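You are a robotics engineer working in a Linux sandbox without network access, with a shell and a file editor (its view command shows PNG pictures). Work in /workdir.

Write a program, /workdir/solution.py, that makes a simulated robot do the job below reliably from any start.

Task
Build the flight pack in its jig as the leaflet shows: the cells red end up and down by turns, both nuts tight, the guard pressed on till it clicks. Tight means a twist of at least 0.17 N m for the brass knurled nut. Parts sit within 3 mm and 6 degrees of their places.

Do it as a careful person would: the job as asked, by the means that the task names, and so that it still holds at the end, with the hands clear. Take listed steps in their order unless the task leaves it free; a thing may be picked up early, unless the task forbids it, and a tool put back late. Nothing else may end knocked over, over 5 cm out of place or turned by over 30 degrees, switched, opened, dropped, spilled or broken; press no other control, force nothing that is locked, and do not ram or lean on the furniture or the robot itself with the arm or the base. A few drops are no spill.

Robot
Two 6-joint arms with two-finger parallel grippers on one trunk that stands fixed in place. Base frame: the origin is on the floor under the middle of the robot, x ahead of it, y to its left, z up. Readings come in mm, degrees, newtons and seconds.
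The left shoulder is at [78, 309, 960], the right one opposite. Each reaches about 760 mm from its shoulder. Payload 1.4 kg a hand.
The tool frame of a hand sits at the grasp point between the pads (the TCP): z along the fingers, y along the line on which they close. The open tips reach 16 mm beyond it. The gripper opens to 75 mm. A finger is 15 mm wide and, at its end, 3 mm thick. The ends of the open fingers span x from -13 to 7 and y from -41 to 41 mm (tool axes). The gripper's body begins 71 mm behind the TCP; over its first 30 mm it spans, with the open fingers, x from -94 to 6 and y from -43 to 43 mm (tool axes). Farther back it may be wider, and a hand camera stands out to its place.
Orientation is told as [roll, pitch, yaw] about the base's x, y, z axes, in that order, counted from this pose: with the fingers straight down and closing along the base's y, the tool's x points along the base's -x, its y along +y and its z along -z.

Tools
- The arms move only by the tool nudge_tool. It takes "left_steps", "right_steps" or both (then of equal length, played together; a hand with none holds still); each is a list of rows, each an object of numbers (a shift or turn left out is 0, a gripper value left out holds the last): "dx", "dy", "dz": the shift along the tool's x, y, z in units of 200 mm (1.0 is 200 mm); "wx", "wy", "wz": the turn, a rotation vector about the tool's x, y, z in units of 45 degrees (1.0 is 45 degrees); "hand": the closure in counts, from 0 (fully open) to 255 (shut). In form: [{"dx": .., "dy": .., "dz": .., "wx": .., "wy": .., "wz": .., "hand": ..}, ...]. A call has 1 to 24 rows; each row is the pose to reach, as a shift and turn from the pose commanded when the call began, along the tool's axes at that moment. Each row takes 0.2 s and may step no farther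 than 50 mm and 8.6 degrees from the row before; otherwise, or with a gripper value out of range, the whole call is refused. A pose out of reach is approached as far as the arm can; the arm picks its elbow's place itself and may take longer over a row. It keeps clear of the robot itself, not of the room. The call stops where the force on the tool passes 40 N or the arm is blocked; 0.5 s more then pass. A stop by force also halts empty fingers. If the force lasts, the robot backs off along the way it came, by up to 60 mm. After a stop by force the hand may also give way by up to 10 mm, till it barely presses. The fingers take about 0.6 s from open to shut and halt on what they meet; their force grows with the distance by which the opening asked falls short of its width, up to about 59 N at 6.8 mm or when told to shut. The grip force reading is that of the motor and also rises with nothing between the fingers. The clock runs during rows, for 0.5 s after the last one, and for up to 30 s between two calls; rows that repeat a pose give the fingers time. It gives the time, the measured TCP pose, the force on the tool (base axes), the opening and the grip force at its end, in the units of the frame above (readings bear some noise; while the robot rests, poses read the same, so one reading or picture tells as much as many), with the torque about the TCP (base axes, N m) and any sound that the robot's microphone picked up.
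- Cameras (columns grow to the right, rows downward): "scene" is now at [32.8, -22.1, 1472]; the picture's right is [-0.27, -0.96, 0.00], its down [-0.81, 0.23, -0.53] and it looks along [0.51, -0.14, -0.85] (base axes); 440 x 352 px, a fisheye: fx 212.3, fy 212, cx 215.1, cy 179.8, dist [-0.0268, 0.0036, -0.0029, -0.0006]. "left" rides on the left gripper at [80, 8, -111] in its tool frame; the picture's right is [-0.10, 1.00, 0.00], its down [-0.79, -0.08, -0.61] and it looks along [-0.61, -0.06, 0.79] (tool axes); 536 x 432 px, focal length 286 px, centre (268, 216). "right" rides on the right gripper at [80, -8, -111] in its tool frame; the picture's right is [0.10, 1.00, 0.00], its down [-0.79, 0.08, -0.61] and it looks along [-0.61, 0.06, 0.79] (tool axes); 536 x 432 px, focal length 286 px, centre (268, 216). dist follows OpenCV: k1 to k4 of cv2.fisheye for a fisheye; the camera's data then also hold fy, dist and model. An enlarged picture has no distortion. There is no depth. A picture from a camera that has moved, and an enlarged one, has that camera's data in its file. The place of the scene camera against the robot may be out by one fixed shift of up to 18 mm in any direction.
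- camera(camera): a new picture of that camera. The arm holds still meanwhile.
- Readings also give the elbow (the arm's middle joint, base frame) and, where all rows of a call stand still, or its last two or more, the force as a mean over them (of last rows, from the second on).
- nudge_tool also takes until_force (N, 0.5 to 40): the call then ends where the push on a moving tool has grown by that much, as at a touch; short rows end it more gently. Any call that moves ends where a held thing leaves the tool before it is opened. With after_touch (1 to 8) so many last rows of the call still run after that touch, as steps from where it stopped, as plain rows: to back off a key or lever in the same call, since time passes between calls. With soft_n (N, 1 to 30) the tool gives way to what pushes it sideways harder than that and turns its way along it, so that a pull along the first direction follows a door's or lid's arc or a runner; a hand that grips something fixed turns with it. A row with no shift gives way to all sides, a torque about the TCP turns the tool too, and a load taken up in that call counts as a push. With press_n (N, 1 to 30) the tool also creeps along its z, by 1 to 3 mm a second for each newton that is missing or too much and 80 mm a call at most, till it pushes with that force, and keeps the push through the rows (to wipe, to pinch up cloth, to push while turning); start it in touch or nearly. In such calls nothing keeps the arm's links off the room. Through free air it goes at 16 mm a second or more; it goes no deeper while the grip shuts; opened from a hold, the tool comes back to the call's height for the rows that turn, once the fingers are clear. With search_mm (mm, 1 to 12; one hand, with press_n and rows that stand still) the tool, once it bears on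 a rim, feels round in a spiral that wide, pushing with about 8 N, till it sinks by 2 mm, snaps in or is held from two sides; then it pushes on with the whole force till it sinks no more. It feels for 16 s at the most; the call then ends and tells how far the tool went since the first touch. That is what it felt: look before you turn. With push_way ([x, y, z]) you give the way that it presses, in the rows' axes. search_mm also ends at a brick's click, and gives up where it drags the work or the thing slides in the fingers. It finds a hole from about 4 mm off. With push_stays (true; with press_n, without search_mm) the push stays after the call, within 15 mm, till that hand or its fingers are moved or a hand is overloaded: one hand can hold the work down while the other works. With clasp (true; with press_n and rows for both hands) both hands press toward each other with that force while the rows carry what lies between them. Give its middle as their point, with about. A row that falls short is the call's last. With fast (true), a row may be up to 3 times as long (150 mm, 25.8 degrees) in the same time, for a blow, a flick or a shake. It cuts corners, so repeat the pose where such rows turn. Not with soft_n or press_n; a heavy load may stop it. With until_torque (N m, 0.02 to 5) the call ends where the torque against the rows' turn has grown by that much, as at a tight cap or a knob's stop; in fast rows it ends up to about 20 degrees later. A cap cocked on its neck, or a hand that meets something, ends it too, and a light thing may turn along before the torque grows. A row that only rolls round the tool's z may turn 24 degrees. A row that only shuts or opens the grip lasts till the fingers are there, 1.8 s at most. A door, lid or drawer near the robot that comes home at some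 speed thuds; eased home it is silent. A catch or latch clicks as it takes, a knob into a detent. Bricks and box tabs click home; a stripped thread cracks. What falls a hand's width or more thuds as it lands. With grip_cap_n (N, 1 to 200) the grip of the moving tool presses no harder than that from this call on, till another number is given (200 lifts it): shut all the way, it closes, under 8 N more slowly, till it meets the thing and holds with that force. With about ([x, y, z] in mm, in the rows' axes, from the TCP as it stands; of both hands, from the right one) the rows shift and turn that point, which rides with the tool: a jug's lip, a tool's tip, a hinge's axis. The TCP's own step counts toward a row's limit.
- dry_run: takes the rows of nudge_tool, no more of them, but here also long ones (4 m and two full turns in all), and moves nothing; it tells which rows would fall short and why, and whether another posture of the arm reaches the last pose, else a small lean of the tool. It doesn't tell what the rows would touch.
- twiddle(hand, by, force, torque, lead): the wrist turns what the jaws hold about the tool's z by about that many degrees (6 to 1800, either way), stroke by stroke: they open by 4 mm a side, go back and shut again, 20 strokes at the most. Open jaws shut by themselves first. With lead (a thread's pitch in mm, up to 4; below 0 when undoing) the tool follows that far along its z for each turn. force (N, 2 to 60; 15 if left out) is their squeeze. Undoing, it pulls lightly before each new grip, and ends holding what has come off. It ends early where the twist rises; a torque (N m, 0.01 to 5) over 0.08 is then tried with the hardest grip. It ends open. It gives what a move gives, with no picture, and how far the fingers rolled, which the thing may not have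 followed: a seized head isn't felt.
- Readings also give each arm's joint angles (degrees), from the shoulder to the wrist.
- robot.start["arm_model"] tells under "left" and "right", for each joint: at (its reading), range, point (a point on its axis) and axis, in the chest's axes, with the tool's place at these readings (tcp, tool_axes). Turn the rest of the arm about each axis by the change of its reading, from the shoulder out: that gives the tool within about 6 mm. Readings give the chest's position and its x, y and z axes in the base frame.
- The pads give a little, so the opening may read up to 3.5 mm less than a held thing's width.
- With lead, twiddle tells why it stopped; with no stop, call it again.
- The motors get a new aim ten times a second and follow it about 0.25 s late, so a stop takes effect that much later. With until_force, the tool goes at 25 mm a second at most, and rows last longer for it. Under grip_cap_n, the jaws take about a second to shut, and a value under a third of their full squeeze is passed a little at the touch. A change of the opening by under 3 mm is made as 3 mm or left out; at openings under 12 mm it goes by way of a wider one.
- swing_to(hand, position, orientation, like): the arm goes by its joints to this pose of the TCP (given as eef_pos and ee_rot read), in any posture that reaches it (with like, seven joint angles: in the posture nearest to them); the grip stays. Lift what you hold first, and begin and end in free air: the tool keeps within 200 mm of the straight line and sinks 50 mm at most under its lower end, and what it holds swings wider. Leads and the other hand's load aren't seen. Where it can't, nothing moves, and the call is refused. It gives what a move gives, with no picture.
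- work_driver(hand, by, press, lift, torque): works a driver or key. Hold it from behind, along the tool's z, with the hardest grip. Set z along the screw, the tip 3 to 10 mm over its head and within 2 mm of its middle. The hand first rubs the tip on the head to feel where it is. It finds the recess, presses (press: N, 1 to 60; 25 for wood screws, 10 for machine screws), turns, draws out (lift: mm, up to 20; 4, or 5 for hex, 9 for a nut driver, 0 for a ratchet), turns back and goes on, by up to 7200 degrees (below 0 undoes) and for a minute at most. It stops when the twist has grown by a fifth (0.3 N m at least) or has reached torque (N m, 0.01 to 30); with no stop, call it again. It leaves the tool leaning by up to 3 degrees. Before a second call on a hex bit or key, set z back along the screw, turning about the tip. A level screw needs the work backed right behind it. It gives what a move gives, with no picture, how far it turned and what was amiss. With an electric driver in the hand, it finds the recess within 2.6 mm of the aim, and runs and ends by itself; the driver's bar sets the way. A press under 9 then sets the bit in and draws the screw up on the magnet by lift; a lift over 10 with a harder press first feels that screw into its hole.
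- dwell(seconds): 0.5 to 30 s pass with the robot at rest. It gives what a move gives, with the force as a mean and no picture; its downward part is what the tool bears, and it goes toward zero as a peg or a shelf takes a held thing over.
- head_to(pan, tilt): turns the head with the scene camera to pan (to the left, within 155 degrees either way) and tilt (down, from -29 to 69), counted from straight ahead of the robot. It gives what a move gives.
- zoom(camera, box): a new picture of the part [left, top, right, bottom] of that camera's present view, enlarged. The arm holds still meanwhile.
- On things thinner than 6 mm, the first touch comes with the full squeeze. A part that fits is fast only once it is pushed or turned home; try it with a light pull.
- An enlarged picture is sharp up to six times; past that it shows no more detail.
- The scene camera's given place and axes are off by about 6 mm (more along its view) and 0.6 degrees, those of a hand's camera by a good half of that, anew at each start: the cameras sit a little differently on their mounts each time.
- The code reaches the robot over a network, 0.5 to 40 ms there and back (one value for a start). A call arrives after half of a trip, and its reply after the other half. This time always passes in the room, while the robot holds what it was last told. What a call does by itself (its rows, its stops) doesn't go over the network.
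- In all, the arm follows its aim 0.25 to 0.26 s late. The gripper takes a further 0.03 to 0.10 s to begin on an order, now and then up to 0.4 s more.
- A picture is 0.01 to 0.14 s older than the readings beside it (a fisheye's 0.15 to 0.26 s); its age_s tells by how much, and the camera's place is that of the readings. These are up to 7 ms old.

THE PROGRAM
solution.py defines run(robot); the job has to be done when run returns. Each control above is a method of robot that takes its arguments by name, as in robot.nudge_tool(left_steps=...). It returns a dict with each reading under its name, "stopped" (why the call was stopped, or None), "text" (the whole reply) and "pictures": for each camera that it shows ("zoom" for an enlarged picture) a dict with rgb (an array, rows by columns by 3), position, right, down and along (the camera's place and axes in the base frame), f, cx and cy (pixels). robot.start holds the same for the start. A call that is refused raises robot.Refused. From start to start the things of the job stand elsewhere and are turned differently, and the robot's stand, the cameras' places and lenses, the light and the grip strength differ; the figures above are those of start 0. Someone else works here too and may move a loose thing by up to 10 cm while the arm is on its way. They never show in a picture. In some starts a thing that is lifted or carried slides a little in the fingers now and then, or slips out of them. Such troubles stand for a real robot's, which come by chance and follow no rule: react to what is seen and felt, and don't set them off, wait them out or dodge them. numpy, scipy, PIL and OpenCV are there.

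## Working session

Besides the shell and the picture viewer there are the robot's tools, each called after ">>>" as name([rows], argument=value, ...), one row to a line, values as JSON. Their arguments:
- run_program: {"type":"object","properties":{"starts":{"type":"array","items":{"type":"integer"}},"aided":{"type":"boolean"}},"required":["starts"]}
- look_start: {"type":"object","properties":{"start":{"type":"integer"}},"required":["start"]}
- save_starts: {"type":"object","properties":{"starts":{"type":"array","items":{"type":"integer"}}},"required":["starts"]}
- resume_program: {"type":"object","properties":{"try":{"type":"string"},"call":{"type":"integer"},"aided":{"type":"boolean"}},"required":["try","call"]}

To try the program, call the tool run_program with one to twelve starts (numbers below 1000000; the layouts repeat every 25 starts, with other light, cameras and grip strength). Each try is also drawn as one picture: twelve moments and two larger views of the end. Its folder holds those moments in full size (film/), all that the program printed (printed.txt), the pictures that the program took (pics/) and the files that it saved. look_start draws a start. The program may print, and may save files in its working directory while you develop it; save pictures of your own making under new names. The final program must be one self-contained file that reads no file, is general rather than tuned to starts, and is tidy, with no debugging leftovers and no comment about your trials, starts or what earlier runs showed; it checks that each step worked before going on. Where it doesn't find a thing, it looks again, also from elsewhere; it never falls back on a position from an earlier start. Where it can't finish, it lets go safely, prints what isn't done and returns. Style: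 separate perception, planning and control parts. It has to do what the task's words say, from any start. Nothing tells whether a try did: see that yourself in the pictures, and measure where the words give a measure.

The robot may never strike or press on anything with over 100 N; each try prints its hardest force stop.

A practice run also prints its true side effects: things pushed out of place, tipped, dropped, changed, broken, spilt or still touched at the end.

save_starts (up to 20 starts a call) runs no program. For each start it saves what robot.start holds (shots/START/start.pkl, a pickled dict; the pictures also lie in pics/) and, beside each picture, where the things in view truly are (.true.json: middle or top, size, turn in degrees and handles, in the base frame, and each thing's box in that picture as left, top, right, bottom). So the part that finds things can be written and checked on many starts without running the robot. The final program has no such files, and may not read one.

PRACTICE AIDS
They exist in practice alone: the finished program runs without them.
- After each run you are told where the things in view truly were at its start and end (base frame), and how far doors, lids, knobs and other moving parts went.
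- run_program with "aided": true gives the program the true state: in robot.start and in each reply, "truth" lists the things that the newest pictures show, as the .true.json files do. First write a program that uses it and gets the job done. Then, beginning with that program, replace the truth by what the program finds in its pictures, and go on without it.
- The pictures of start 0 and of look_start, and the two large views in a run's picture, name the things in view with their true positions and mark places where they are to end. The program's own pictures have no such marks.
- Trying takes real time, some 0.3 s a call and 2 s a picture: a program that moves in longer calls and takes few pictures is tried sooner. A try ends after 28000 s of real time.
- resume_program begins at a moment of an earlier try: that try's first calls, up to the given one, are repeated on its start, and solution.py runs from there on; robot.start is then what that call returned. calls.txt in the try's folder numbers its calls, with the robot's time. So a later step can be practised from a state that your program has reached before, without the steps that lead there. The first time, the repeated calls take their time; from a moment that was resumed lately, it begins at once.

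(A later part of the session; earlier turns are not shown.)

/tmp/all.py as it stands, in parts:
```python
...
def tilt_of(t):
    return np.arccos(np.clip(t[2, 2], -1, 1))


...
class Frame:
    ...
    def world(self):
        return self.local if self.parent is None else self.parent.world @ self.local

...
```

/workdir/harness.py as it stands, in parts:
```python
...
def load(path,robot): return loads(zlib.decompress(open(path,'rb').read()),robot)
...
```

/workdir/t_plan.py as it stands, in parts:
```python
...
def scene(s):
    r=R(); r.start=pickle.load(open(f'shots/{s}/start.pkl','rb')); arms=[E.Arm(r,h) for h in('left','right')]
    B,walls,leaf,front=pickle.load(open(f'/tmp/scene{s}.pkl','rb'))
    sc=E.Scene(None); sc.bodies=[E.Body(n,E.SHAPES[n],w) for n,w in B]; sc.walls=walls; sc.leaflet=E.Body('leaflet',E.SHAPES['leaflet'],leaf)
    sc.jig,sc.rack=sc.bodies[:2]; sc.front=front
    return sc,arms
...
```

```bash
cd /workdir; wc -l runs/037_start*/trace.txt; grep -n -E "RAISED|== fill|next_move|!!|take_stock|locate|grasp " runs/037_start3/trace.txt | cut -c1-230 | head -150
```

```text
   381 runs/037_start0/trace.txt
   499 runs/037_start2/trace.txt
   839 runs/037_start3/trace.txt
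   331 runs/037_start4/trace.txt
  2050 total
1:take_stock [9-16 t14] 16 ['shell[417, -329, 787] y-88 t0', 'board[423, -77, 750] y107 t0', 'spacer[485, -256, 745] y-91 t0', 'cover[672, -347, 745] y-90 t0', 'nut[459, 57, 747] y0 t0', 'nut[449, 252, 747] y0 t0', 'guard[501, 330
6:== fill shell 0 ck 28
7:next_move [28-28 t55] shell[416, -317, 787] y-88 t0 -> r 3.8 (l-29 y-88 rm29 op18) (l-29 y-91 rm16 op18) x60 real 99
9:locate [30-33 t63] shell[416, -317, 787] y-88 t0 T[425, -314, 786] y-88 t0
12:grasp [28-39 t70] shell w 26.5 miss [0.9 -0.3 -0.1 0.1 0.2 0.0]
36:== fill cell 1 ck 104
37:next_move [104-104 t118] cell[558, 144, 790] y89 t0 -> l 2.9 (l34 y-60 rm25 op18) (l35 y-61 rm18 op18) x0 real 254
38:observe [108-111] RAISED Trouble('the cell is not where it should be')
39:locate [108-111] RAISED Trouble('the cell is not where it should be')
40:grasp [104-111] RAISED Trouble('the cell is not where it should be')
43:take_stock [118-124 t152] 16 ['board[424, -67, 750] y107 t0', 'spacer[484, -244, 745] y87 t0', 'cover[670, -335, 745] y-90 t0', 'nut[461, 68, 747] y0 t0', 'nut[452, 264, 747] y0 t0', 'guard[506, 343, 747] y55 t0']
45:== fill cell 1 ck 124
46:next_move [124-124 t152] cell[559, 144, 790] y89 t0 -> l 4.0 (l34 y-60 rm25 op18) (l35 y-61 rm17 op18) x0 real 330
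47:observe [126-129] RAISED Trouble('the cell is not where it should be')
48:locate [126-129] RAISED Trouble('the cell is not where it should be')
49:grasp [124-129] RAISED Trouble('the cell is not where it should be')
52:take_stock [136-142 t189] 16 ['board[424, -67, 750] y107 t0', 'spacer[484, -244, 745] y87 t0', 'cover[670, -335, 745] y-90 t0', 'nut[461, 68, 747] y0 t0', 'nut[452, 264, 747] y0 t0', 'guard[506, 343, 747] y55 t0']
54:== fill cell 1 ck 142
55:next_move [142-142 t189] cell[503, 144, 790] y89 t0 -> r 4.2 (l40 y39 rm13 op18) (l39 y58 rm19 op18) x0 real 403
57:locate [144-147 t218] cell[500, 143, 790] y89 t0 T[513, 148, 776] y-90 t0
61:grasp [142-162 t236] cell w 16.8 miss [0.4 -0.3 0.1 -0.8 -0.7 0.6]
85:take_stock [233-239 t302] 16 ['board[424, -67, 750] y107 t0', 'spacer[484, -244, 745] y87 t0', 'cover[670, -335, 745] y-90 t0', 'nut[461, 68, 747] y0 t0', 'nut[452, 264, 747] y0 t0', 'guard[506, 343, 747] y55 t0']
87:== fill cell 2 ck 239
88:next_move [239-239 t302] cell[558, 144, 790] y89 t0 -> l 5.0 (l34 y-60 rm25 op18) (l35 y-30 rm16 op12) x0 real 633
89:observe [241-244] RAISED Trouble('the cell is not where it should be')
90:locate [241-244] RAISED Trouble('the cell is not where it should be')
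91:grasp [239-244] RAISED Trouble('the cell is not where it should be')
94:take_stock [251-257 t334] 16 ['board[424, -67, 750] y107 t0', 'spacer[484, -244, 745] y87 t0', 'cover[670, -335, 745] y-90 t0', 'nut[461, 68, 747] y0 t0', 'nut[452, 264, 747] y0 t0', 'guard[506, 343, 747] y55 t0']
96:== fill cell 2 ck 257
97:next_move [257-257 t334] cell[559, 144, 790] y89 t0 -> l 6.0 (l34 y-60 rm25 op18) (l34 y-30 rm16 op12) x0 real 695
98:observe [259-262] RAISED Trouble('the cell is not where it should be')
99:locate [259-262] RAISED Trouble('the cell is not where it should be')
100:grasp [257-262] RAISED Trouble('the cell is not where it should be')
103:take_stock [269-275 t368] 16 ['board[424, -67, 750] y107 t0', 'spacer[484, -244, 745] y87 t0', 'cover[670, -335, 745] y-90 t0', 'nut[461, 68, 747] y0 t0', 'nut[452, 264, 747] y0 t0', 'guard[506, 343, 747] y55 t0']
105:== fill cell 2 ck 275
106:next_move [275-275 t368] cell[559, 144, 790] y89 t0 -> l 7.0 (l34 y-60 rm25 op18) (l35 y-30 rm16 op12) x0 real 751
107:observe [277-280] RAISED Trouble('the cell is not where it should be')
108:locate [277-280] RAISED Trouble('the cell is not where it should be')
109:grasp [275-280] RAISED Trouble('the cell is not where it should be')
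112:take_stock [287-293 t399] 16 ['board[424, -67, 750] y107 t0', 'spacer[484, -244, 745] y87 t0', 'cover[670, -335, 745] y-90 t0', 'nut[461, 68, 747] y0 t0', 'nut[452, 264, 747] y0 t0', 'guard[506, 343, 747] y55 t0']
114:== fill cell 2 ck 293
115:next_move [293-293 t399] cell[503, 196, 790] y89 t0 -> r 7.5 (l50 y49 rm13 op18) (l49 y-10 rm27 op18) x0 real 808
117:locate [295-298 t421] cell[503, 196, 790] y89 t0 T[513, 200, 776] y-90 t0
120:grasp [293-309 t435] cell w 17.2 miss [-1.2 -0.8 -0.2 -0.1 -0.3 -0.0]
141:take_stock [369-375 t494] 16 ['board[424, -67, 750] y107 t0', 'spacer[484, -244, 745] y87 t0', 'cover[670, -335, 745] y-90 t0', 'nut[461, 68, 747] y0 t0', 'nut[452, 264, 747] y0 t0', 'guard[506, 343, 747] y55 t0']
143:== fill cell 3 ck 375
144:next_move [375-375 t494] cell[558, 144, 790] y89 t0 -> r 7.7 (l50 y39 rm12 op18) (l50 y-30 rm23 op12) x0 real 975
146:locate [377-380 t515] cell[558, 143, 790] y89 t0 T[569, 148, 776] y-90 t0
150:grasp [375-395 t532] cell w 17.2 miss [5.6 -0.3 1.9 -0.0 0.3 -0.1]
171:== fill cell 4 ck 456
172:next_move [456-456 t582] cell[503, 248, 791] y89 t179 -> l 4.3 (l-34 y99 rm29 op18) (l-35 y89 rm6 op18) x0 real 1115
174:locate [459-462 t602] cell[503, 247, 791] y89 t179 T[513, 252, 776] y-90 t180
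177:grasp [456-470 t611] cell w 17.2 miss [0.2 -0.9 0.4 -0.3 0.0 0.1]
207:take_stock [537-546 t690] 16 ['board[424, -67, 750] y107 t0', 'spacer[484, -244, 745] y87 t0', 'cover[670, -335, 745] y-90 t0', 'cell[557, -7, 784] y-90 t179', 'nut[461, 68, 747] y0 t0', 'nut[452, 264, 747] y0 t0', 'guard[506,
209:== fill cell 4 ck 546
210:== fill cell 5 ck 546
211:next_move [546-546 t690] cell[559, 196, 790] y89 t179 -> l 7.3 (l44 y-60 rm31 op18) (l44 y-80 rm10 op18) x0 real 1379
213:locate [548-551 t709] cell[564, 198, 790] y89 t179 T[569, 200, 776] y-90 t180
216:grasp [546-559 t718] cell w 16.8 miss [0.2 -0.6 1.0 0.4 -0.2 0.2]
219:bring [562-566] RAISED Trouble('the cell sits badly in the fingers')
225:locate [585-588 t758] cell[480, -18, 773] y117 t180 T[485, -16, 772] y-62 t180
229:take_stock [593-603 t769] 16 ['board[424, -67, 750] y107 t0', 'spacer[484, -244, 745] y87 t0', 'cover[670, -335, 745] y-90 t0', 'cell[481, -18, 773] y0 t179', 'nut[461, 68, 747] y0 t0', 'nut[452, 264, 747] y0 t0', 'guard[506, 
231:== fill cell 5 ck 603
232:next_move [603-603 t769] cell[481, -18, 773] y0 t179 -> r 3.1 (l-29 y139 rm18 op18) (l-30 y-90 rm10 op18) x0 real 1551
234:locate [605-608 t795] cell[480, -18, 773] y0 t180 T[485, -16, 772] y-62 t180
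237:grasp [603-615 t803] cell w 17.2 miss [1.1 -0.5 -0.1 -0.0 0.2 0.3]
267:== fill cell 5 ck 686
268:next_move [686-686 t889] cell[557, -48, 796] y129 t178 -> r 3.5 (l-30 y-90 rm11 op18) (l-30 y-90 rm10 op18) x0 real 1783
270:locate [687-690 t896] cell[556, -49, 788] y129 t179 T[562, -46, 782] y68 t180
274:grasp [686-708 t915] cell w 17.2 miss [1.0 1.0 -0.1 -0.1 -0.0 -0.3]
282:== fill cell 5 ck 723
283:next_move [723-723 t928] cell[556, -48, 786] y129 t178 -> r 3.4 (l-30 y-90 rm10 op18) (l-30 y-90 rm10 op18) x0 real 1855
285:locate [724-727 t934] cell[556, -48, 785] y129 t178 T[562, -45, 782] y67 t180
289:grasp [723-742 t949] cell w 17.2 miss [-0.9 -0.7 -0.4 0.2 -0.2 0.1]
297:== fill cell 6 ck 757
298:next_move [757-757 t961] cell[559, 248, 791] y89 t179 VIA [401.0 109.0] l 5.8 (l-9 y99 rm15 op18) (l-9 y37 rm28 op18) x0 real 1928
300:locate [761-764 t991] cell[559, 247, 791] y89 t179 T[569, 252, 776] y-90 t180
303:grasp [757-775 t1004] cell w 17.2 miss [0.6 0.9 0.7 -0.1 0.1 -0.3]
309:locate [792-795 t1027] cell[400, 109, 773] y27 t179 T[404, 110, 773] y-153 t180
313:take_stock [802-814 t1039] 16 ['board[424, -67, 750] y107 t0', 'spacer[484, -244, 745] y87 t0', 'cover[670, -335, 745] y-90 t0', 'cell[400, 109, 773] y0 t179', 'nut[461, 68, 747] y0 t0', 'nut[452, 264, 747] y0 t0', 'guard[506,
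315:== fill cell 6 ck 814
316:next_move [814-814 t1039] cell[400, 109, 773] y0 t179 -> r 2.4 (l29 y20 rm23 op18) (l30 y69 rm18 op18) x0 real 2081
318:locate [816-819 t1065] cell[398, 109, 773] y0 t180 T[404, 110, 773] y-153 t180
321:grasp [814-832 t1082] cell w 17.2 miss [-0.0 1.5 0.4 -0.4 -0.3 0.0]
339:take_stock [881-890 t1143] 16 ['board[424, -67, 750] y107 t0', 'spacer[484, -244, 745] y87 t0', 'cover[670, -335, 745] y-90 t0', 'nut[461, 68, 747] y0 t0', 'nut[452, 264, 747] y0 t0', 'guard[506, 343, 747] y55 t0']
341:== fill spacer 7 ck 890
342:next_move [890-890 t1143] spacer[484, -244, 745] y87 t0 -> r 2.8 (l-30 y-92 rm29 op18) (l-30 y-90 rm11 op18) x-15 real 2214
344:locate [892-895 t1161] spacer[482, -244, 745] y88 t0 T[491, -242, 745] y-92 t0
347:grasp [890-901 t1169] spacer w 26.5 miss [0.2 -0.8 -0.4 0.2 0.2 0.2]
366:== fill board 8 ck 936
367:next_move [936-936 t1211] board[424, -67, 750] y107 t0 -> r 5.2 (l-24 y107 rm13 op18) (l-25 y-90 rm11 op18) x25 real 2298
369:locate [939-942 t1228] board[424, -67, 750] y108 t0 T[429, -66, 750] y109 t0
372:grasp [936-952] RAISED Trouble('the board was missed')
375:take_stock [961-969 t1259] 16 ['board[424, -66, 750] y107 t0', 'cover[670, -335, 745] y-90 t0', 'nut[461, 68, 747] y0 t0', 'nut[452, 264, 747] y0 t0', 'guard[506, 343, 747] y55 t0']
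377:== fill board 8 ck 969
378:next_move [969-969 t1259] board[424, -66, 750] y107 t0 -> r 6.4 (l-24 y107 rm12 op18) (l-25 y-90 rm12 op18) x25 real 2365
380:locate [971-974 t1278] board[425, -66, 750] y108 t0 T[430, -65, 750] y109 t0
383:grasp [969-980] RAISED Trouble('the board was missed')
386:take_stock [989-997 t1301] 16 ['board[426, -65, 750] y107 t0', 'cover[670, -335, 745] y-90 t0', 'nut[461, 68, 747] y0 t0', 'nut[452, 264, 747] y0 t0', 'guard[506, 343, 747] y55 t0']
388:== fill board 8 ck 997
389:next_move [997-997 t1301] board[426, -65, 750] y107 t0 -> r 7.5 (l-19 y107 rm15 op18) (l-20 y-90 rm10 op18) x25 real 2430
391:locate [999-1002 t1320] board[425, -66, 750] y108 t0 T[431, -64, 750] y109 t0
394:grasp [997-1009] RAISED Trouble('the board was missed')
397:take_stock [1018-1026 t1343] 16 ['board[426, -66, 750] y107 t0', 'cover[670, -335, 745] y-90 t0', 'nut[461, 68, 747] y0 t0', 'nut[452, 264, 747] y0 t0', 'guard[506, 343, 747] y55 t0']
399:== fill board 8 ck 1026
400:next_move [1026-1026 t1343] board[426, -66, 750] y107 t0 -> r 8.4 (l-24 y107 rm12 op18) (l-25 y-90 rm12 op18) x25 real 2493
402:locate [1028-1031 t1362] board[425, -67, 750] y108 t0 T[431, -64, 750] y109 t0
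405:grasp [1026-1038] RAISED Trouble('the board was missed')
408:take_stock [1047-1055 t1387] 16 ['board[426, -66, 750] y107 t0', 'cover[670, -335, 745] y-90 t0', 'nut[461, 68, 747] y0 t0', 'nut[452, 264, 747] y0 t0', 'guard[506, 343, 747] y55 t0']
410:== fill board 8 ck 1055
411:next_move [1055-1055 t1387] board[426, -66, 750] y107 t0 VIA [498.0 -376.0] r 7.8 (l0 y17 rm18 op18) (l0 y-103 rm21 op18) x25 real 2558
413:locate [1057-1060 t1410] board[426, -66, 750] y108 t0 T[431, -65, 750] y109 t0
416:grasp [1055-1067 t1419] board w 21.1 miss [0.2 0.3 0.7 -0.5 0.1 0.2]
422:locate [1081-1084 t1445] board[497, -375, 750] y-13 t0 T[507, -373, 750] y-13 t0
424:== fill board 8 ck 1084
425:next_move [1084-1084 t1445] board[497, -375, 750] y-13 t0 -> r 4.8 (l25 y76 rm22 op12) (l25 y0 rm13 op7) x26 real 2615
427:locate [1086-1089 t1454] board[497, -375, 750] y-13 t0 T[507, -373, 750] y-13 t0
430:grasp [1084-1098 t1465] board w 20.7 miss [-0.5 0.1 -0.4 -0.0 -0.2 -0.0]
445:== fill cover 9 ck 1126
446:next_move [1126-1126 t1498] cover[671, -334, 745] y-90 t0 PULL r 12.2 (l45 y21 rm12 op0) [-52.0 13.5] ang 45 real 2700
448:locate [1127-1129 t1512] cover[670, -335, 745] y-90 t0 T[679, -331, 745] y-90 t0
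455:take_stock [1146-1153 t1539] 16 ['cover[638, -346, 745] y-46 t0', 'nut[461, 68, 747] y0 t0', 'nut[452, 264, 747] y0 t0', 'guard[506, 343, 747] y55 t0']
457:== fill cover 9 ck 1153
458:next_move [1153-1153 t1539] cover[638, -346, 745] y-46 t0 VIA [458.0 -317.0] r 8.2 (l29 y-46 rm15 op18) (l30 y-82 rm26 op18) x-29 real 2760
460:locate [1155-1158 t1558] cover[637, -346, 745] y-47 t0 T[647, -342, 745] y-46 t0
463:grasp [1153-1167 t1568] cover w 25.7 miss [1.1 0.1 -0.6 -0.0 0.0 -0.3]
469:locate [1184-1187 t1596] cover[456, -317, 745] y-82 t0 T[466, -315, 745] y-82 t0
471:== fill cover 9 ck 1187
472:next_move [1187-1187 t1596] cover[456, -317, 745] y-82 t0 -> r 2.7 (l-30 y-82 rm23 op18) (l-30 y-90 rm11 op18) x15 real 2821
474:locate [1188-1191 t1601] cover[456, -316, 745] y-82 t0 T[466, -315, 745] y-82 t0
478:grasp [1187-1205 t1620] cover w 26.1 miss [0.2 0.5 -2.4 -1.1 -0.3 0.0]
502:== fill nut 10 ck 1243
503:next_move [1243-1243 t1666] nut[461, 68, 747] y0 t0 -> l 1.8 (l29 y-120 rm20 op18) (l29 y-30 rm16 op18) x0 real 2948
505:locate [1247-1250 t1684] nut[460, 68, 747] y0 t0 T[464, 68, 746] y-56 t0
508:grasp [1243-1258 t1693] nut w 20.3 miss [-0.9 -1.2 0.1 0.1 -0.1 -0.1]
532:wind [1338-1344] RAISED Trouble('the nut is not between the fingers')
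533:screw [1296-1344] RAISED Trouble('the nut is not between the fingers')
536:take_stock [1351-1353 t1842] 16 ['nut[452, 264, 747] y0 t0', 'guard[506, 343, 747] y55 t0']
556:== fill nut 11 ck 1442
557:next_move [1442-1442 t2038] nut[452, 264, 747] y0 t0 -> l 5.5 (l44 y-80 rm30 op18) (l44 y-40 rm11 op18) x0 real 3691
559:locate [1444-1447 t2052] nut[447, 261, 755] y0 t0 T[452, 262, 746] y100 t0
563:grasp [1442-1466 t2071] nut w 21.8 miss [0.0 0.9 -0.6 -0.3 0.3 0.4]
580:take_stock [1506-1507 t2116] 16 ['guard[506, 343, 747] y55 t0']
607:!! 1646 nudge_tool stopped in row 8 (right hand): the torque grew by the amount asked; the commanded pose is now the measured one [] 40.6 20.7
609:wind [1647-1653] RAISED Trouble('the nut is not between the fingers')
610:screw [1507-1653] RAISED Trouble('the nut is not between the fingers')
613:take_stock [1660-1661 t2463] 16 ['guard[506, 343, 747] y55 t0']
616:wind [1674-1680] RAISED Trouble('the nut is not between the fingers')
617:screw [1661-1680] RAISED Trouble('the nut is not between the fingers')
619:back_off [1680-1685] RAISED Trouble('the right arm did not get where it was sent')
```

```bash
cd /workdir; cat eng.py mont.py t_dbg.py; ls runs/037_start3 | head -40; sed -n 1,62p runs/037_start3/trace.txt | cut -c1-220
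```

```text
import types,glob,sys,numpy as np,cv2
np.set_printoptions(precision=2,suppress=True,linewidth=200)
def load(files=None):
    E=types.ModuleType('E'); sys.modules['E']=E
    for f in sorted(glob.glob('/workdir/src/*.py')):
        if files is None or f.split('/')[-1][0] in files: exec(compile(open(f).read(),f,'exec'),E.__dict__)
    return E
def draw(E,view,targets,bodies,scale=2,edges=None):
    im=cv2.resize(np.ascontiguousarray(view.raw[:,:,::-1]),None,fx=scale,fy=scale,interpolation=cv2.INTER_CUBIC)
    e=E.Edges(view,targets,bodies)
    if len(e):
        e.search(3); o,t=e.choose(np.zeros(len(e)),1.5)
        for p,tt,w in zip(e.pixels,t,e.weight):
            c=((p+0.5)*scale-0.5)*16
            cv2.circle(im,(int(c[0]),int(c[1])),int(16*(1.2 if w>0.3 else 0.6)),(0,255,0) if tt>0.16 else (255,0,255),-1,cv2.LINE_AA,4)
    return im
import sys,cv2,numpy as np
def mont(files,out,cols=3,scale=1.0):
    ims=[cv2.imread(f) if isinstance(f,str) else f for f in files]
    ims=[cv2.resize(i,None,fx=scale,fy=scale,interpolation=cv2.INTER_CUBIC if scale>1 else cv2.INTER_AREA) for i in ims]
    h=max(i.shape[0] for i in ims); w=max(i.shape[1] for i in ims)
    rows=(len(ims)+cols-1)//cols
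    M=np.zeros((rows*h,cols*w,3),np.uint8)
    for k,i in enumerate(ims):
        y,x=k//cols*h,k%cols*w
        M[y:y+i.shape[0],x:x+i.shape[1]]=i
        if isinstance(files[k],str): cv2.putText(M,files[k].split('/')[-1][:-4],(x+3,y+12),0,0.4,(0,255,255),1)
    cv2.imwrite(out,M)
if __name__=='__main__':
    mont(sys.argv[4:],sys.argv[1],int(sys.argv[2]),float(sys.argv[3]))
import eng,pickle,numpy as np,sys,glob,cv2
from mont import mont
E=eng.load('abcdefg')
def mk(s):
    L=pickle.load(open(sorted(glob.glob(f'runs/*_start{s}/survey.pkl'))[-1],'rb'))
    sc=E.Scene(None); g=E.camera_pose(L[0]); sc.head=E.Frame(E.pose(g[:3,3])); sc.camera=E.Frame(E.pose(axes=g[:3,:3]),sc.head)
    views=[E.View(p,sc.camera) for p in L[1:]]
    def cv(b):
        ok=[v for v in views[3:] if v.inside(v.project(b.outline),0).all()] or views[:3]
        return min(ok,key=lambda v:np.abs(v.project(b.centre)-v.size/2).max())
    sc.aim_head=lambda *a:None; sc.overview=lambda:E.Map(views[:3]); sc.close_view=cv
    return sc,views
if __name__=='__main__':
  ims=[]
  for s in map(int,sys.argv[1:]):
    sc,views=mk(s)
    sc.survey(0,58)
    for b in sc.named('nut'):
        v=sc.close_view(b); out=[]
        sc.bodies.remove(b)
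        for rest in (E.UPRIGHT,E.OVER):
            R=E.resting('nut',rest)[:3,:3]; n=E.Body('nut',b.shape,E.pose(b.centre-R@b.shape.centre,R))
            q=sc.settle(n,[v],E.FLAT); f=E.Fit([v],[n],[n],{n:E.FLAT*1e-3}).refine(2)
            out+=[q,*f.support(n),E.agreement(n,[v],[n])]
            c=v.project(n.centre).astype(int)
            if rest==E.UPRIGHT: ims.append(cv2.resize(v.raw[c[1]-30:c[1]+30,c[0]-30:c[0]+30,::-1].copy(),None,fx=3,fy=3,interpolation=cv2.INTER_CUBIC))
            ims.append(eng.draw(E,v,[n],[n],3)[3*c[1]-90:3*c[1]+90,3*c[0]-90:3*c[0]+90])
        sc.bodies.append(b)
        print(s,v.f,np.round(out,2))
  mont(ims,'/tmp/m.png',6)
calls.txt
ck_0028.pkl
ck_0104.pkl
ck_0124.pkl
ck_0142.pkl
ck_0239.pkl
ck_0257.pkl
ck_0275.pkl
ck_0293.pkl
ck_0375.pkl
ck_0456.pkl
ck_0546.pkl
ck_0603.pkl
ck_0686.pkl
ck_0723.pkl
ck_0757.pkl
ck_0814.pkl
ck_0890.pkl
ck_0936.pkl
ck_0969.pkl
ck_0997.pkl
ck_1026.pkl
ck_1055.pkl
ck_1084.pkl
ck_1126.pkl
ck_1153.pkl
ck_1187.pkl
ck_1243.pkl
ck_1442.pkl
film
film.png
o0033.jpg
o0036.jpg
o0038.jpg
o0041.jpg
o0044.jpg
o0048.jpg
o0052.jpg
o0056.jpg
o0060.jpg
take_stock [9-16 t14] 16 ['shell[417, -329, 787] y-88 t0', 'board[423, -77, 750] y107 t0', 'spacer[485, -256, 745] y-91 t0', 'cover[672, -347, 745] y-90 t0', 'nut[459, 57, 747] y0 t0', 'nut[449, 252, 747] y0 t0', 'guard[
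place_camera [18-20 t39] 0.80/191 [-2.2 -0.8 3.2 0.0 -0.0 -0.1]
place_hand [20-21 t39] 0.77/788 [-4.1 3.0 4.2 1.8 0.8 1.4]
place_camera [25-27 t55] 0.86/189 [2.4 1.2 7.0 -0.2 0.1 0.2]
place_hand [27-28 t55] 0.91/806 [-4.9 -6.5 1.0 -1.3 1.0 0.4]
== fill shell 0 ck 28
next_move [28-28 t55] shell[416, -317, 787] y-88 t0 -> r 3.8 (l-29 y-88 rm29 op18) (l-29 y-91 rm16 op18) x60 real 99
observe [30-33 t63] shell sup 0.87/740 tool [-2.8 2.9 0.2 0.2 -0.5 -0.1] part [-0.2 -0.4 0.4 -0.2 0.3 0.1] worst 0.80/137 stand
locate [30-33 t63] shell[416, -317, 787] y-88 t0 T[425, -314, 786] y-88 t0
observe [34-36 t66] shell sup 0.76/316 tool [0.2 0.9 -0.3 -0.1 -0.2 0.0] part [-0.9 0.1 0.0 -0.0 0.0 0.1] worst 0.88/58 stand
observe [37-38 t69] shell sup 0.78/149 tool [0.0 0.4 0.0 -0.0 0.0 0.0] part [0.1 -0.0 0.0 -0.0 0.0 -0.0] worst 0.96/81 spacer
grasp [28-39 t70] shell w 26.5 miss [0.9 -0.3 -0.1 0.1 0.2 0.0]
observe [40-41 t74] shell sup 0.77/138 tool [-0.4 0.1 -0.0 -0.0 -0.1 0.0] part [0.2 -0.2 0.1 -0.2 0.1 -0.1] worst 0.91/47 stand
observe [42-44 t79] shell sup 0.82/448 tool [-1.6 0.3 -1.1 -1.2 -0.1 0.2] part [-0.1 -0.1 0.5 -0.2 0.4 -0.1] worst 0.78/345 jig
bring [41-45 t82]  [1.5 -1.5 14.1 -0.0 -0.9 0.1] F [-1.0 -0.6 -1.0]
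observe [45-48 t82] shell sup 0.81/582 tool [0.7 0.6 -0.0 -0.0 0.0 -0.1] part [0.0 -0.0 -0.1 0.2 -0.2 0.1] worst 0.79/433 jig
observe [49-52 t84] shell sup 0.76/559 tool [0.1 -0.6 0.4 0.0 -0.0 -0.1] part [0.0 -0.0 -0.0 -0.1 0.1 -0.0] worst 0.74/448 jig
observe [53-56 t86] shell sup 0.77/560 tool [0.2 -0.2 -0.0 -0.0 -0.0 -0.0] part [-0.0 -0.0 -0.1 0.1 0.0 0.1] worst 0.80/449 jig
observe [57-60 t88] shell sup 0.77/558 tool [-0.5 -0.1 -0.3 -0.1 0.1 -0.0] part [-0.1 -0.0 -0.1 -0.0 0.0 -0.0] worst 0.77/451 jig
observe [61-64 t90] shell sup 0.75/576 tool [0.5 0.0 0.0 0.0 -0.1 -0.0] part [0.1 0.0 0.2 -0.0 -0.1 -0.0] worst 0.77/453 jig
observe [65-68 t92] shell sup 0.75/569 tool [-0.5 -0.4 -0.1 -0.1 0.1 -0.0] part [-0.0 -0.0 -0.1 0.0 0.0 0.1] worst 0.76/450 jig
observe [69-72 t95] shell sup 0.75/571 tool [0.1 0.0 -0.2 -0.0 0.0 -0.0] part [-0.0 0.0 -0.1 -0.0 0.0 -0.0] worst 0.77/453 jig
observe [73-76 t97] shell sup 0.76/567 tool [-0.0 -0.1 0.0 -0.0 0.1 -0.0] part [0.0 0.0 0.1 0.0 -0.1 0.0] worst 0.77/451 jig
observe [77-80 t99] shell sup 0.76/563 tool [0.2 0.3 -0.1 -0.0 0.0 -0.0] part [-0.0 0.0 -0.0 -0.0 0.0 -0.0] worst 0.80/455 jig
observe [81-84 t101] shell sup 0.75/563 tool [-0.2 -0.2 -0.1 -0.0 0.1 -0.0] part [0.0 0.0 0.0 0.0 0.0 0.0] worst 0.78/454 jig
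align [45-85 t103] [1.9 0.9 0.0 0.1 -0.6 -0.3] h 5.2
swing [85-86 t105]  [0.0 -0.4 9.1 0.1 -0.6 -0.1] F [-2.4 -0.4 1.6]
observe [86-89 t105] shell sup 0.83/561 tool [0.8 0.4 0.8 0.0 0.1 -0.1] part [0.1 0.0 0.2 -0.0 -0.2 -0.0] worst 0.89/408 jig
rock [89-90 t109]
observe [90-93 t109] shell sup 0.82/546 tool [0.4 -1.2 0.1 -0.1 0.0 -0.1] part [-0.0 -0.0 -0.0 0.1 0.1 0.1] worst 0.87/438 jig
engage [45-93 t109]  [1.6 -0.3 5.0 0.2 -1.2 0.2] F [-1.4 -0.4 1.4]
lower [93-94 t111] True [1.6 0.8 1.1 -0.0 0.1 -0.1] F [-1.7 -1.6 0.4]
observe [95-98 t112] shell sup 0.83/528 tool [0.4 -1.3 0.0 -0.1 0.1 -0.1] part [-0.0 -0.0 -0.0 -0.1 -0.0 -0.1] worst 0.88/437 jig
slide_home [93-98 t112] True [0.1 -0.2 0.6 -0.1 0.2 -0.0] F [0.4 -1.6 2.2]
observe [101-104 t118] shell sup 0.80/602 tool [-0.8 1.7 -1.0 -0.1 0.2 0.0] part [-0.7 -0.9 -1.7 -0.2 0.2 0.0] worst 0.85/495 jig
== fill cell 1 ck 104
next_move [104-104 t118] cell[558, 144, 790] y89 t0 -> l 2.9 (l34 y-60 rm25 op18) (l35 y-61 rm18 op18) x0 real 254
observe [108-111] RAISED Trouble('the cell is not where it should be')
locate [108-111] RAISED Trouble('the cell is not where it should be')
grasp [104-111] RAISED Trouble('the cell is not where it should be')
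back_off [111-115 t152]
back_off [115-115 t152]
take_stock [118-124 t152] 16 ['board[424, -67, 750] y107 t0', 'spacer[484, -244, 745] y87 t0', 'cover[670, -335, 745] y-90 t0', 'nut[461, 68, 747] y0 t0', 'nut[452, 264, 747] y0 t0', 'guard[506, 343, 747] y55 t0']
look_round [124-124 t152]
== fill cell 1 ck 124
next_move [124-124 t152] cell[559, 144, 790] y89 t0 -> l 4.0 (l34 y-60 rm25 op18) (l35 y-61 rm17 op18) x0 real 330
observe [126-129] RAISED Trouble('the cell is not where it should be')
locate [126-129] RAISED Trouble('the cell is not where it should be')
grasp [124-129] RAISED Trouble('the cell is not where it should be')
back_off [129-133 t189]
back_off [133-133 t189]
take_stock [136-142 t189] 16 ['board[424, -67, 750] y107 t0', 'spacer[484, -244, 745] y87 t0', 'cover[670, -335, 745] y-90 t0', 'nut[461, 68, 747] y0 t0', 'nut[452, 264, 747] y0 t0', 'guard[506, 343, 747] y55 t0']
look_round [142-142 t189]
== fill cell 1 ck 142
next_move [142-142 t189] cell[503, 144, 790] y89 t0 -> r 4.2 (l40 y39 rm13 op18) (l39 y58 rm19 op18) x0 real 403
observe [144-147 t218] cell sup 0.45/116 tool [-7.7 -0.6 2.7 -1.4 -1.6 1.0] part [-1.2 2.2 -0.0 0.0 -0.0 0.0] worst 0.31/86 shell
locate [144-147 t218] cell[500, 143, 790] y89 t0 T[513, 148, 776] y-90 t0
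observe [151-153 t226] cell sup 0.52/116 tool [-0.7 -0.9 1.5 0.4 0.4 -0.3] part [0.1 -0.5 -0.0 -0.0 0.0 -0.0] worst 0.02/92 nut
observe [155-157 t231] cell sup 0.60/115 tool [-0.6 -1.1 1.4 0.5 0.9 -0.2] part [1.0 -1.4 -0.0 0.0 -0.0 0.0] worst 0.00/91 nut
observe [159-161 t235] cell sup 0.61/115 tool [-0.1 -0.8 0.5 0.1 0.4 -0.0] part [0.4 -0.4 -0.0 0.0 -0.0 0.0] worst 0.00/95 nut
grasp [142-162 t236] cell w 16.8 miss [0.4 -0.3 0.1 -0.8 -0.7 0.6]
observe [163-165 t239] cell sup 0.63/102 tool [-0.6 -0.6 0.4 0.2 0.4 -0.1] part [0.9 -0.9 0.4 -0.9 -1.3 -0.0] worst 0.03/90 nut
```

```bash
cd /workdir; cat > /tmp/a.py <<'E'
import sys; sys.path.insert(0,'/workdir')
from harness import *
import glob
for s in (0,2,3,4):
    f=sorted(glob.glob(f'runs/037_start{s}/ck_*.pkl'))
    for p in (f[0],f[-1]):
        J=load(p,None)
        print(s,p[-11:],[(b.name,b.world[:3,3].round(1).tolist(),round(E.tilt_of(b.world)/E.DEG,1)) for b in J.scene.bodies[:3]],J.scene.head.local[:3,3])
E
python3 /tmp/a.py
```

```text
0 ck_0028.pkl [('jig', [568.0, -101.0, 741.5], np.float64(1.3)), ('rack', [539.5, 133.7, 752.7], np.float64(0.6)), ('stand', [563.2, -340.6, 742.2], np.float64(1.3))] [  35.5    0.0 1473.5]
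0 ck_0954.pkl [('jig', [567.8, -101.1, 741.9], np.float64(0.9)), ('rack', [539.8, 134.2, 752.7], np.float64(0.7)), ('stand', [563.3, -340.6, 742.1], np.float64(1.2))] [  35.5    0.0 1473.5]
2 ck_0030.pkl [('jig', [555.0, 42.4, 740.5], np.float64(0.2)), ('rack', [529.3, 275.4, 751.7], np.float64(0.7)), ('stand', [546.6, -197.2, 743.2], np.float64(0.5))] [  35.6   -0.0 1477.5]
2 ck_1378.pkl [('jig', [554.8, 42.6, 740.9], np.float64(0.4)), ('rack', [529.2, 276.0, 751.6], np.float64(0.9)), ('stand', [545.9, -195.9, 743.1], np.float64(0.5))] [  35.6   -0.0 1477.5]
3 ck_0028.pkl [('jig', [556.9, -37.6, 740.3], np.float64(0.8)), ('rack', [530.7, 196.3, 753.7], np.float64(0.7)), ('stand', [547.5, -277.3, 742.8], np.float64(0.8))] [  35.5    0.2 1471.8]
3 ck_1442.pkl [('jig', [555.9, -37.1, 741.2], np.float64(0.3)), ('rack', [530.7, 196.5, 753.7], np.float64(0.7)), ('stand', [547.4, -277.2, 742.7], np.float64(0.8))] [  35.5    0.2 1471.8]
4 ck_0027.pkl [('jig', [522.3, 146.8, 740.5], np.float64(1.2)), ('rack', [500.1, 380.5, 744.4], np.float64(0.1)), ('stand', [517.1, -92.5, 741.3], np.float64(0.9))] [  35.6    0.1 1471.6]
4 ck_0787.pkl [('jig', [522.6, 146.4, 740.4], np.float64(0.2)), ('rack', [502.7, 382.3, 744.2], np.float64(0.2)), ('stand', [516.7, -92.5, 741.3], np.float64(0.8))] [  35.6    0.1 1471.6]
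```

```bash
cd /workdir; sed -n 366,384p runs/037_start3/trace.txt | cut -c1-220; grep -n -E "^ *(95[0-3]|98[01])\b" runs/037_start3/calls.txt | cut -c1-300; head -3 runs/037_start3/calls.txt | cut -c1-300; ls runs/037_start3/o09[4-8]*
```

```text
== fill board 8 ck 936
next_move [936-936 t1211] board[424, -67, 750] y107 t0 -> r 5.2 (l-24 y107 rm13 op18) (l-25 y-90 rm11 op18) x25 real 2298
observe [939-942 t1228] board sup 0.61/467 tool [2.9 2.3 -1.7 0.5 -0.1 -0.1] part [-0.6 -0.1 -0.5 -2.2 -0.2 0.3] worst 0.29/73 spacer
locate [939-942 t1228] board[424, -67, 750] y108 t0 T[429, -66, 750] y109 t0
observe [944-945 t1233] board sup 0.68/135 tool [0.2 -0.4 -0.2 -0.1 0.2 -0.1] part [0.4 -0.3 -0.0 -0.0 -0.0 0.1] worst 1.00/77 jig
observe [950-951 t1242] board sup 0.59/128 tool [0.3 0.2 0.2 -0.0 0.1 -0.0] part [-0.3 0.1 -0.0 -0.0 -0.0 -0.1] worst 1.00/49 jig
grasp [936-952] RAISED Trouble('the board was missed')
back_off [952-952 t1243]
back_off [952-958 t1259]
take_stock [961-969 t1259] 16 ['board[424, -66, 750] y107 t0', 'cover[670, -335, 745] y-90 t0', 'nut[461, 68, 747] y0 t0', 'nut[452, 264, 747] y0 t0', 'guard[506, 343, 747] y55 t0']
look_round [969-969 t1259]
== fill board 8 ck 969
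next_move [969-969 t1259] board[424, -66, 750] y107 t0 -> r 6.4 (l-24 y107 rm12 op18) (l-25 y-90 rm12 op18) x25 real 2365
observe [971-974 t1278] board sup 0.62/405 tool [-0.1 0.3 -0.3 0.0 0.1 0.1] part [-0.3 -0.6 -0.5 -1.6 -0.2 0.8] worst 0.36/77 spacer
locate [971-974 t1278] board[425, -66, 750] y108 t0 T[430, -65, 750] y109 t0
observe [975-977 t1282] board sup 0.71/267 tool [0.2 0.0 0.0 -0.1 0.1 0.0] part [0.2 -0.0 -0.0 -0.0 -0.0 -0.0] worst 1.00/84 jig
observe [978-979 t1284] board sup 0.61/128 tool [0.2 0.0 0.2 -0.0 0.1 -0.0] part [-0.0 0.1 -0.0 -0.0 -0.0 0.0] worst 1.00/55 jig
grasp [969-980] RAISED Trouble('the board was missed')
back_off [980-980 t1285]
950:950 1242.3 s nudge_tool
951:951 1242.3 s camera
952:952 1243.4 s nudge_tool
953:953 1244.9 s dwell
980:980 1285.2 s nudge_tool
981:981 1286.8 s dwell
1 4.1 s nudge_tool
2 9.4 s nudge_tool
3 11.1 s nudge_tool
runs/037_start3/o0942.jpg
runs/037_start3/o0945.jpg
runs/037_start3/o0951.jpg
runs/037_start3/o0974.jpg
runs/037_start3/o0977.jpg
runs/037_start3/o0979.jpg
```

```bash
cd /workdir; python3 mont.py /tmp/m.png 1 1.0 runs/037_start3/o0942.jpg runs/037_start3/o0951.jpg; ls runs/037_start3/pics | wc -l; ls runs/037_start3/pics | sed -n 1,5p;  ls runs/037_start3/pics | grep -E "^9[45]"; grep -n "missed" runs/037_start3/printed.txt
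```

```text
2182
000_left.json
000_left.png
000_right.json
000_right.png
000_scene.json
940_zoom.json
940_zoom.png
941_zoom.json
941_zoom.png
942_zoom.json
942_zoom.png
945_right.json
945_right.png
946_zoom.json
946_zoom.png
947_zoom.json
947_zoom.png
950_right.json
950_right.png
952_right.json
952_right.png
955_right.json
955_right.png
958_right.json
958_right.png
959_zoom.json
959_zoom.png
7:board: the board was missed
8:board: the board was missed
9:board: the board was missed
10:board: the board was missed
```

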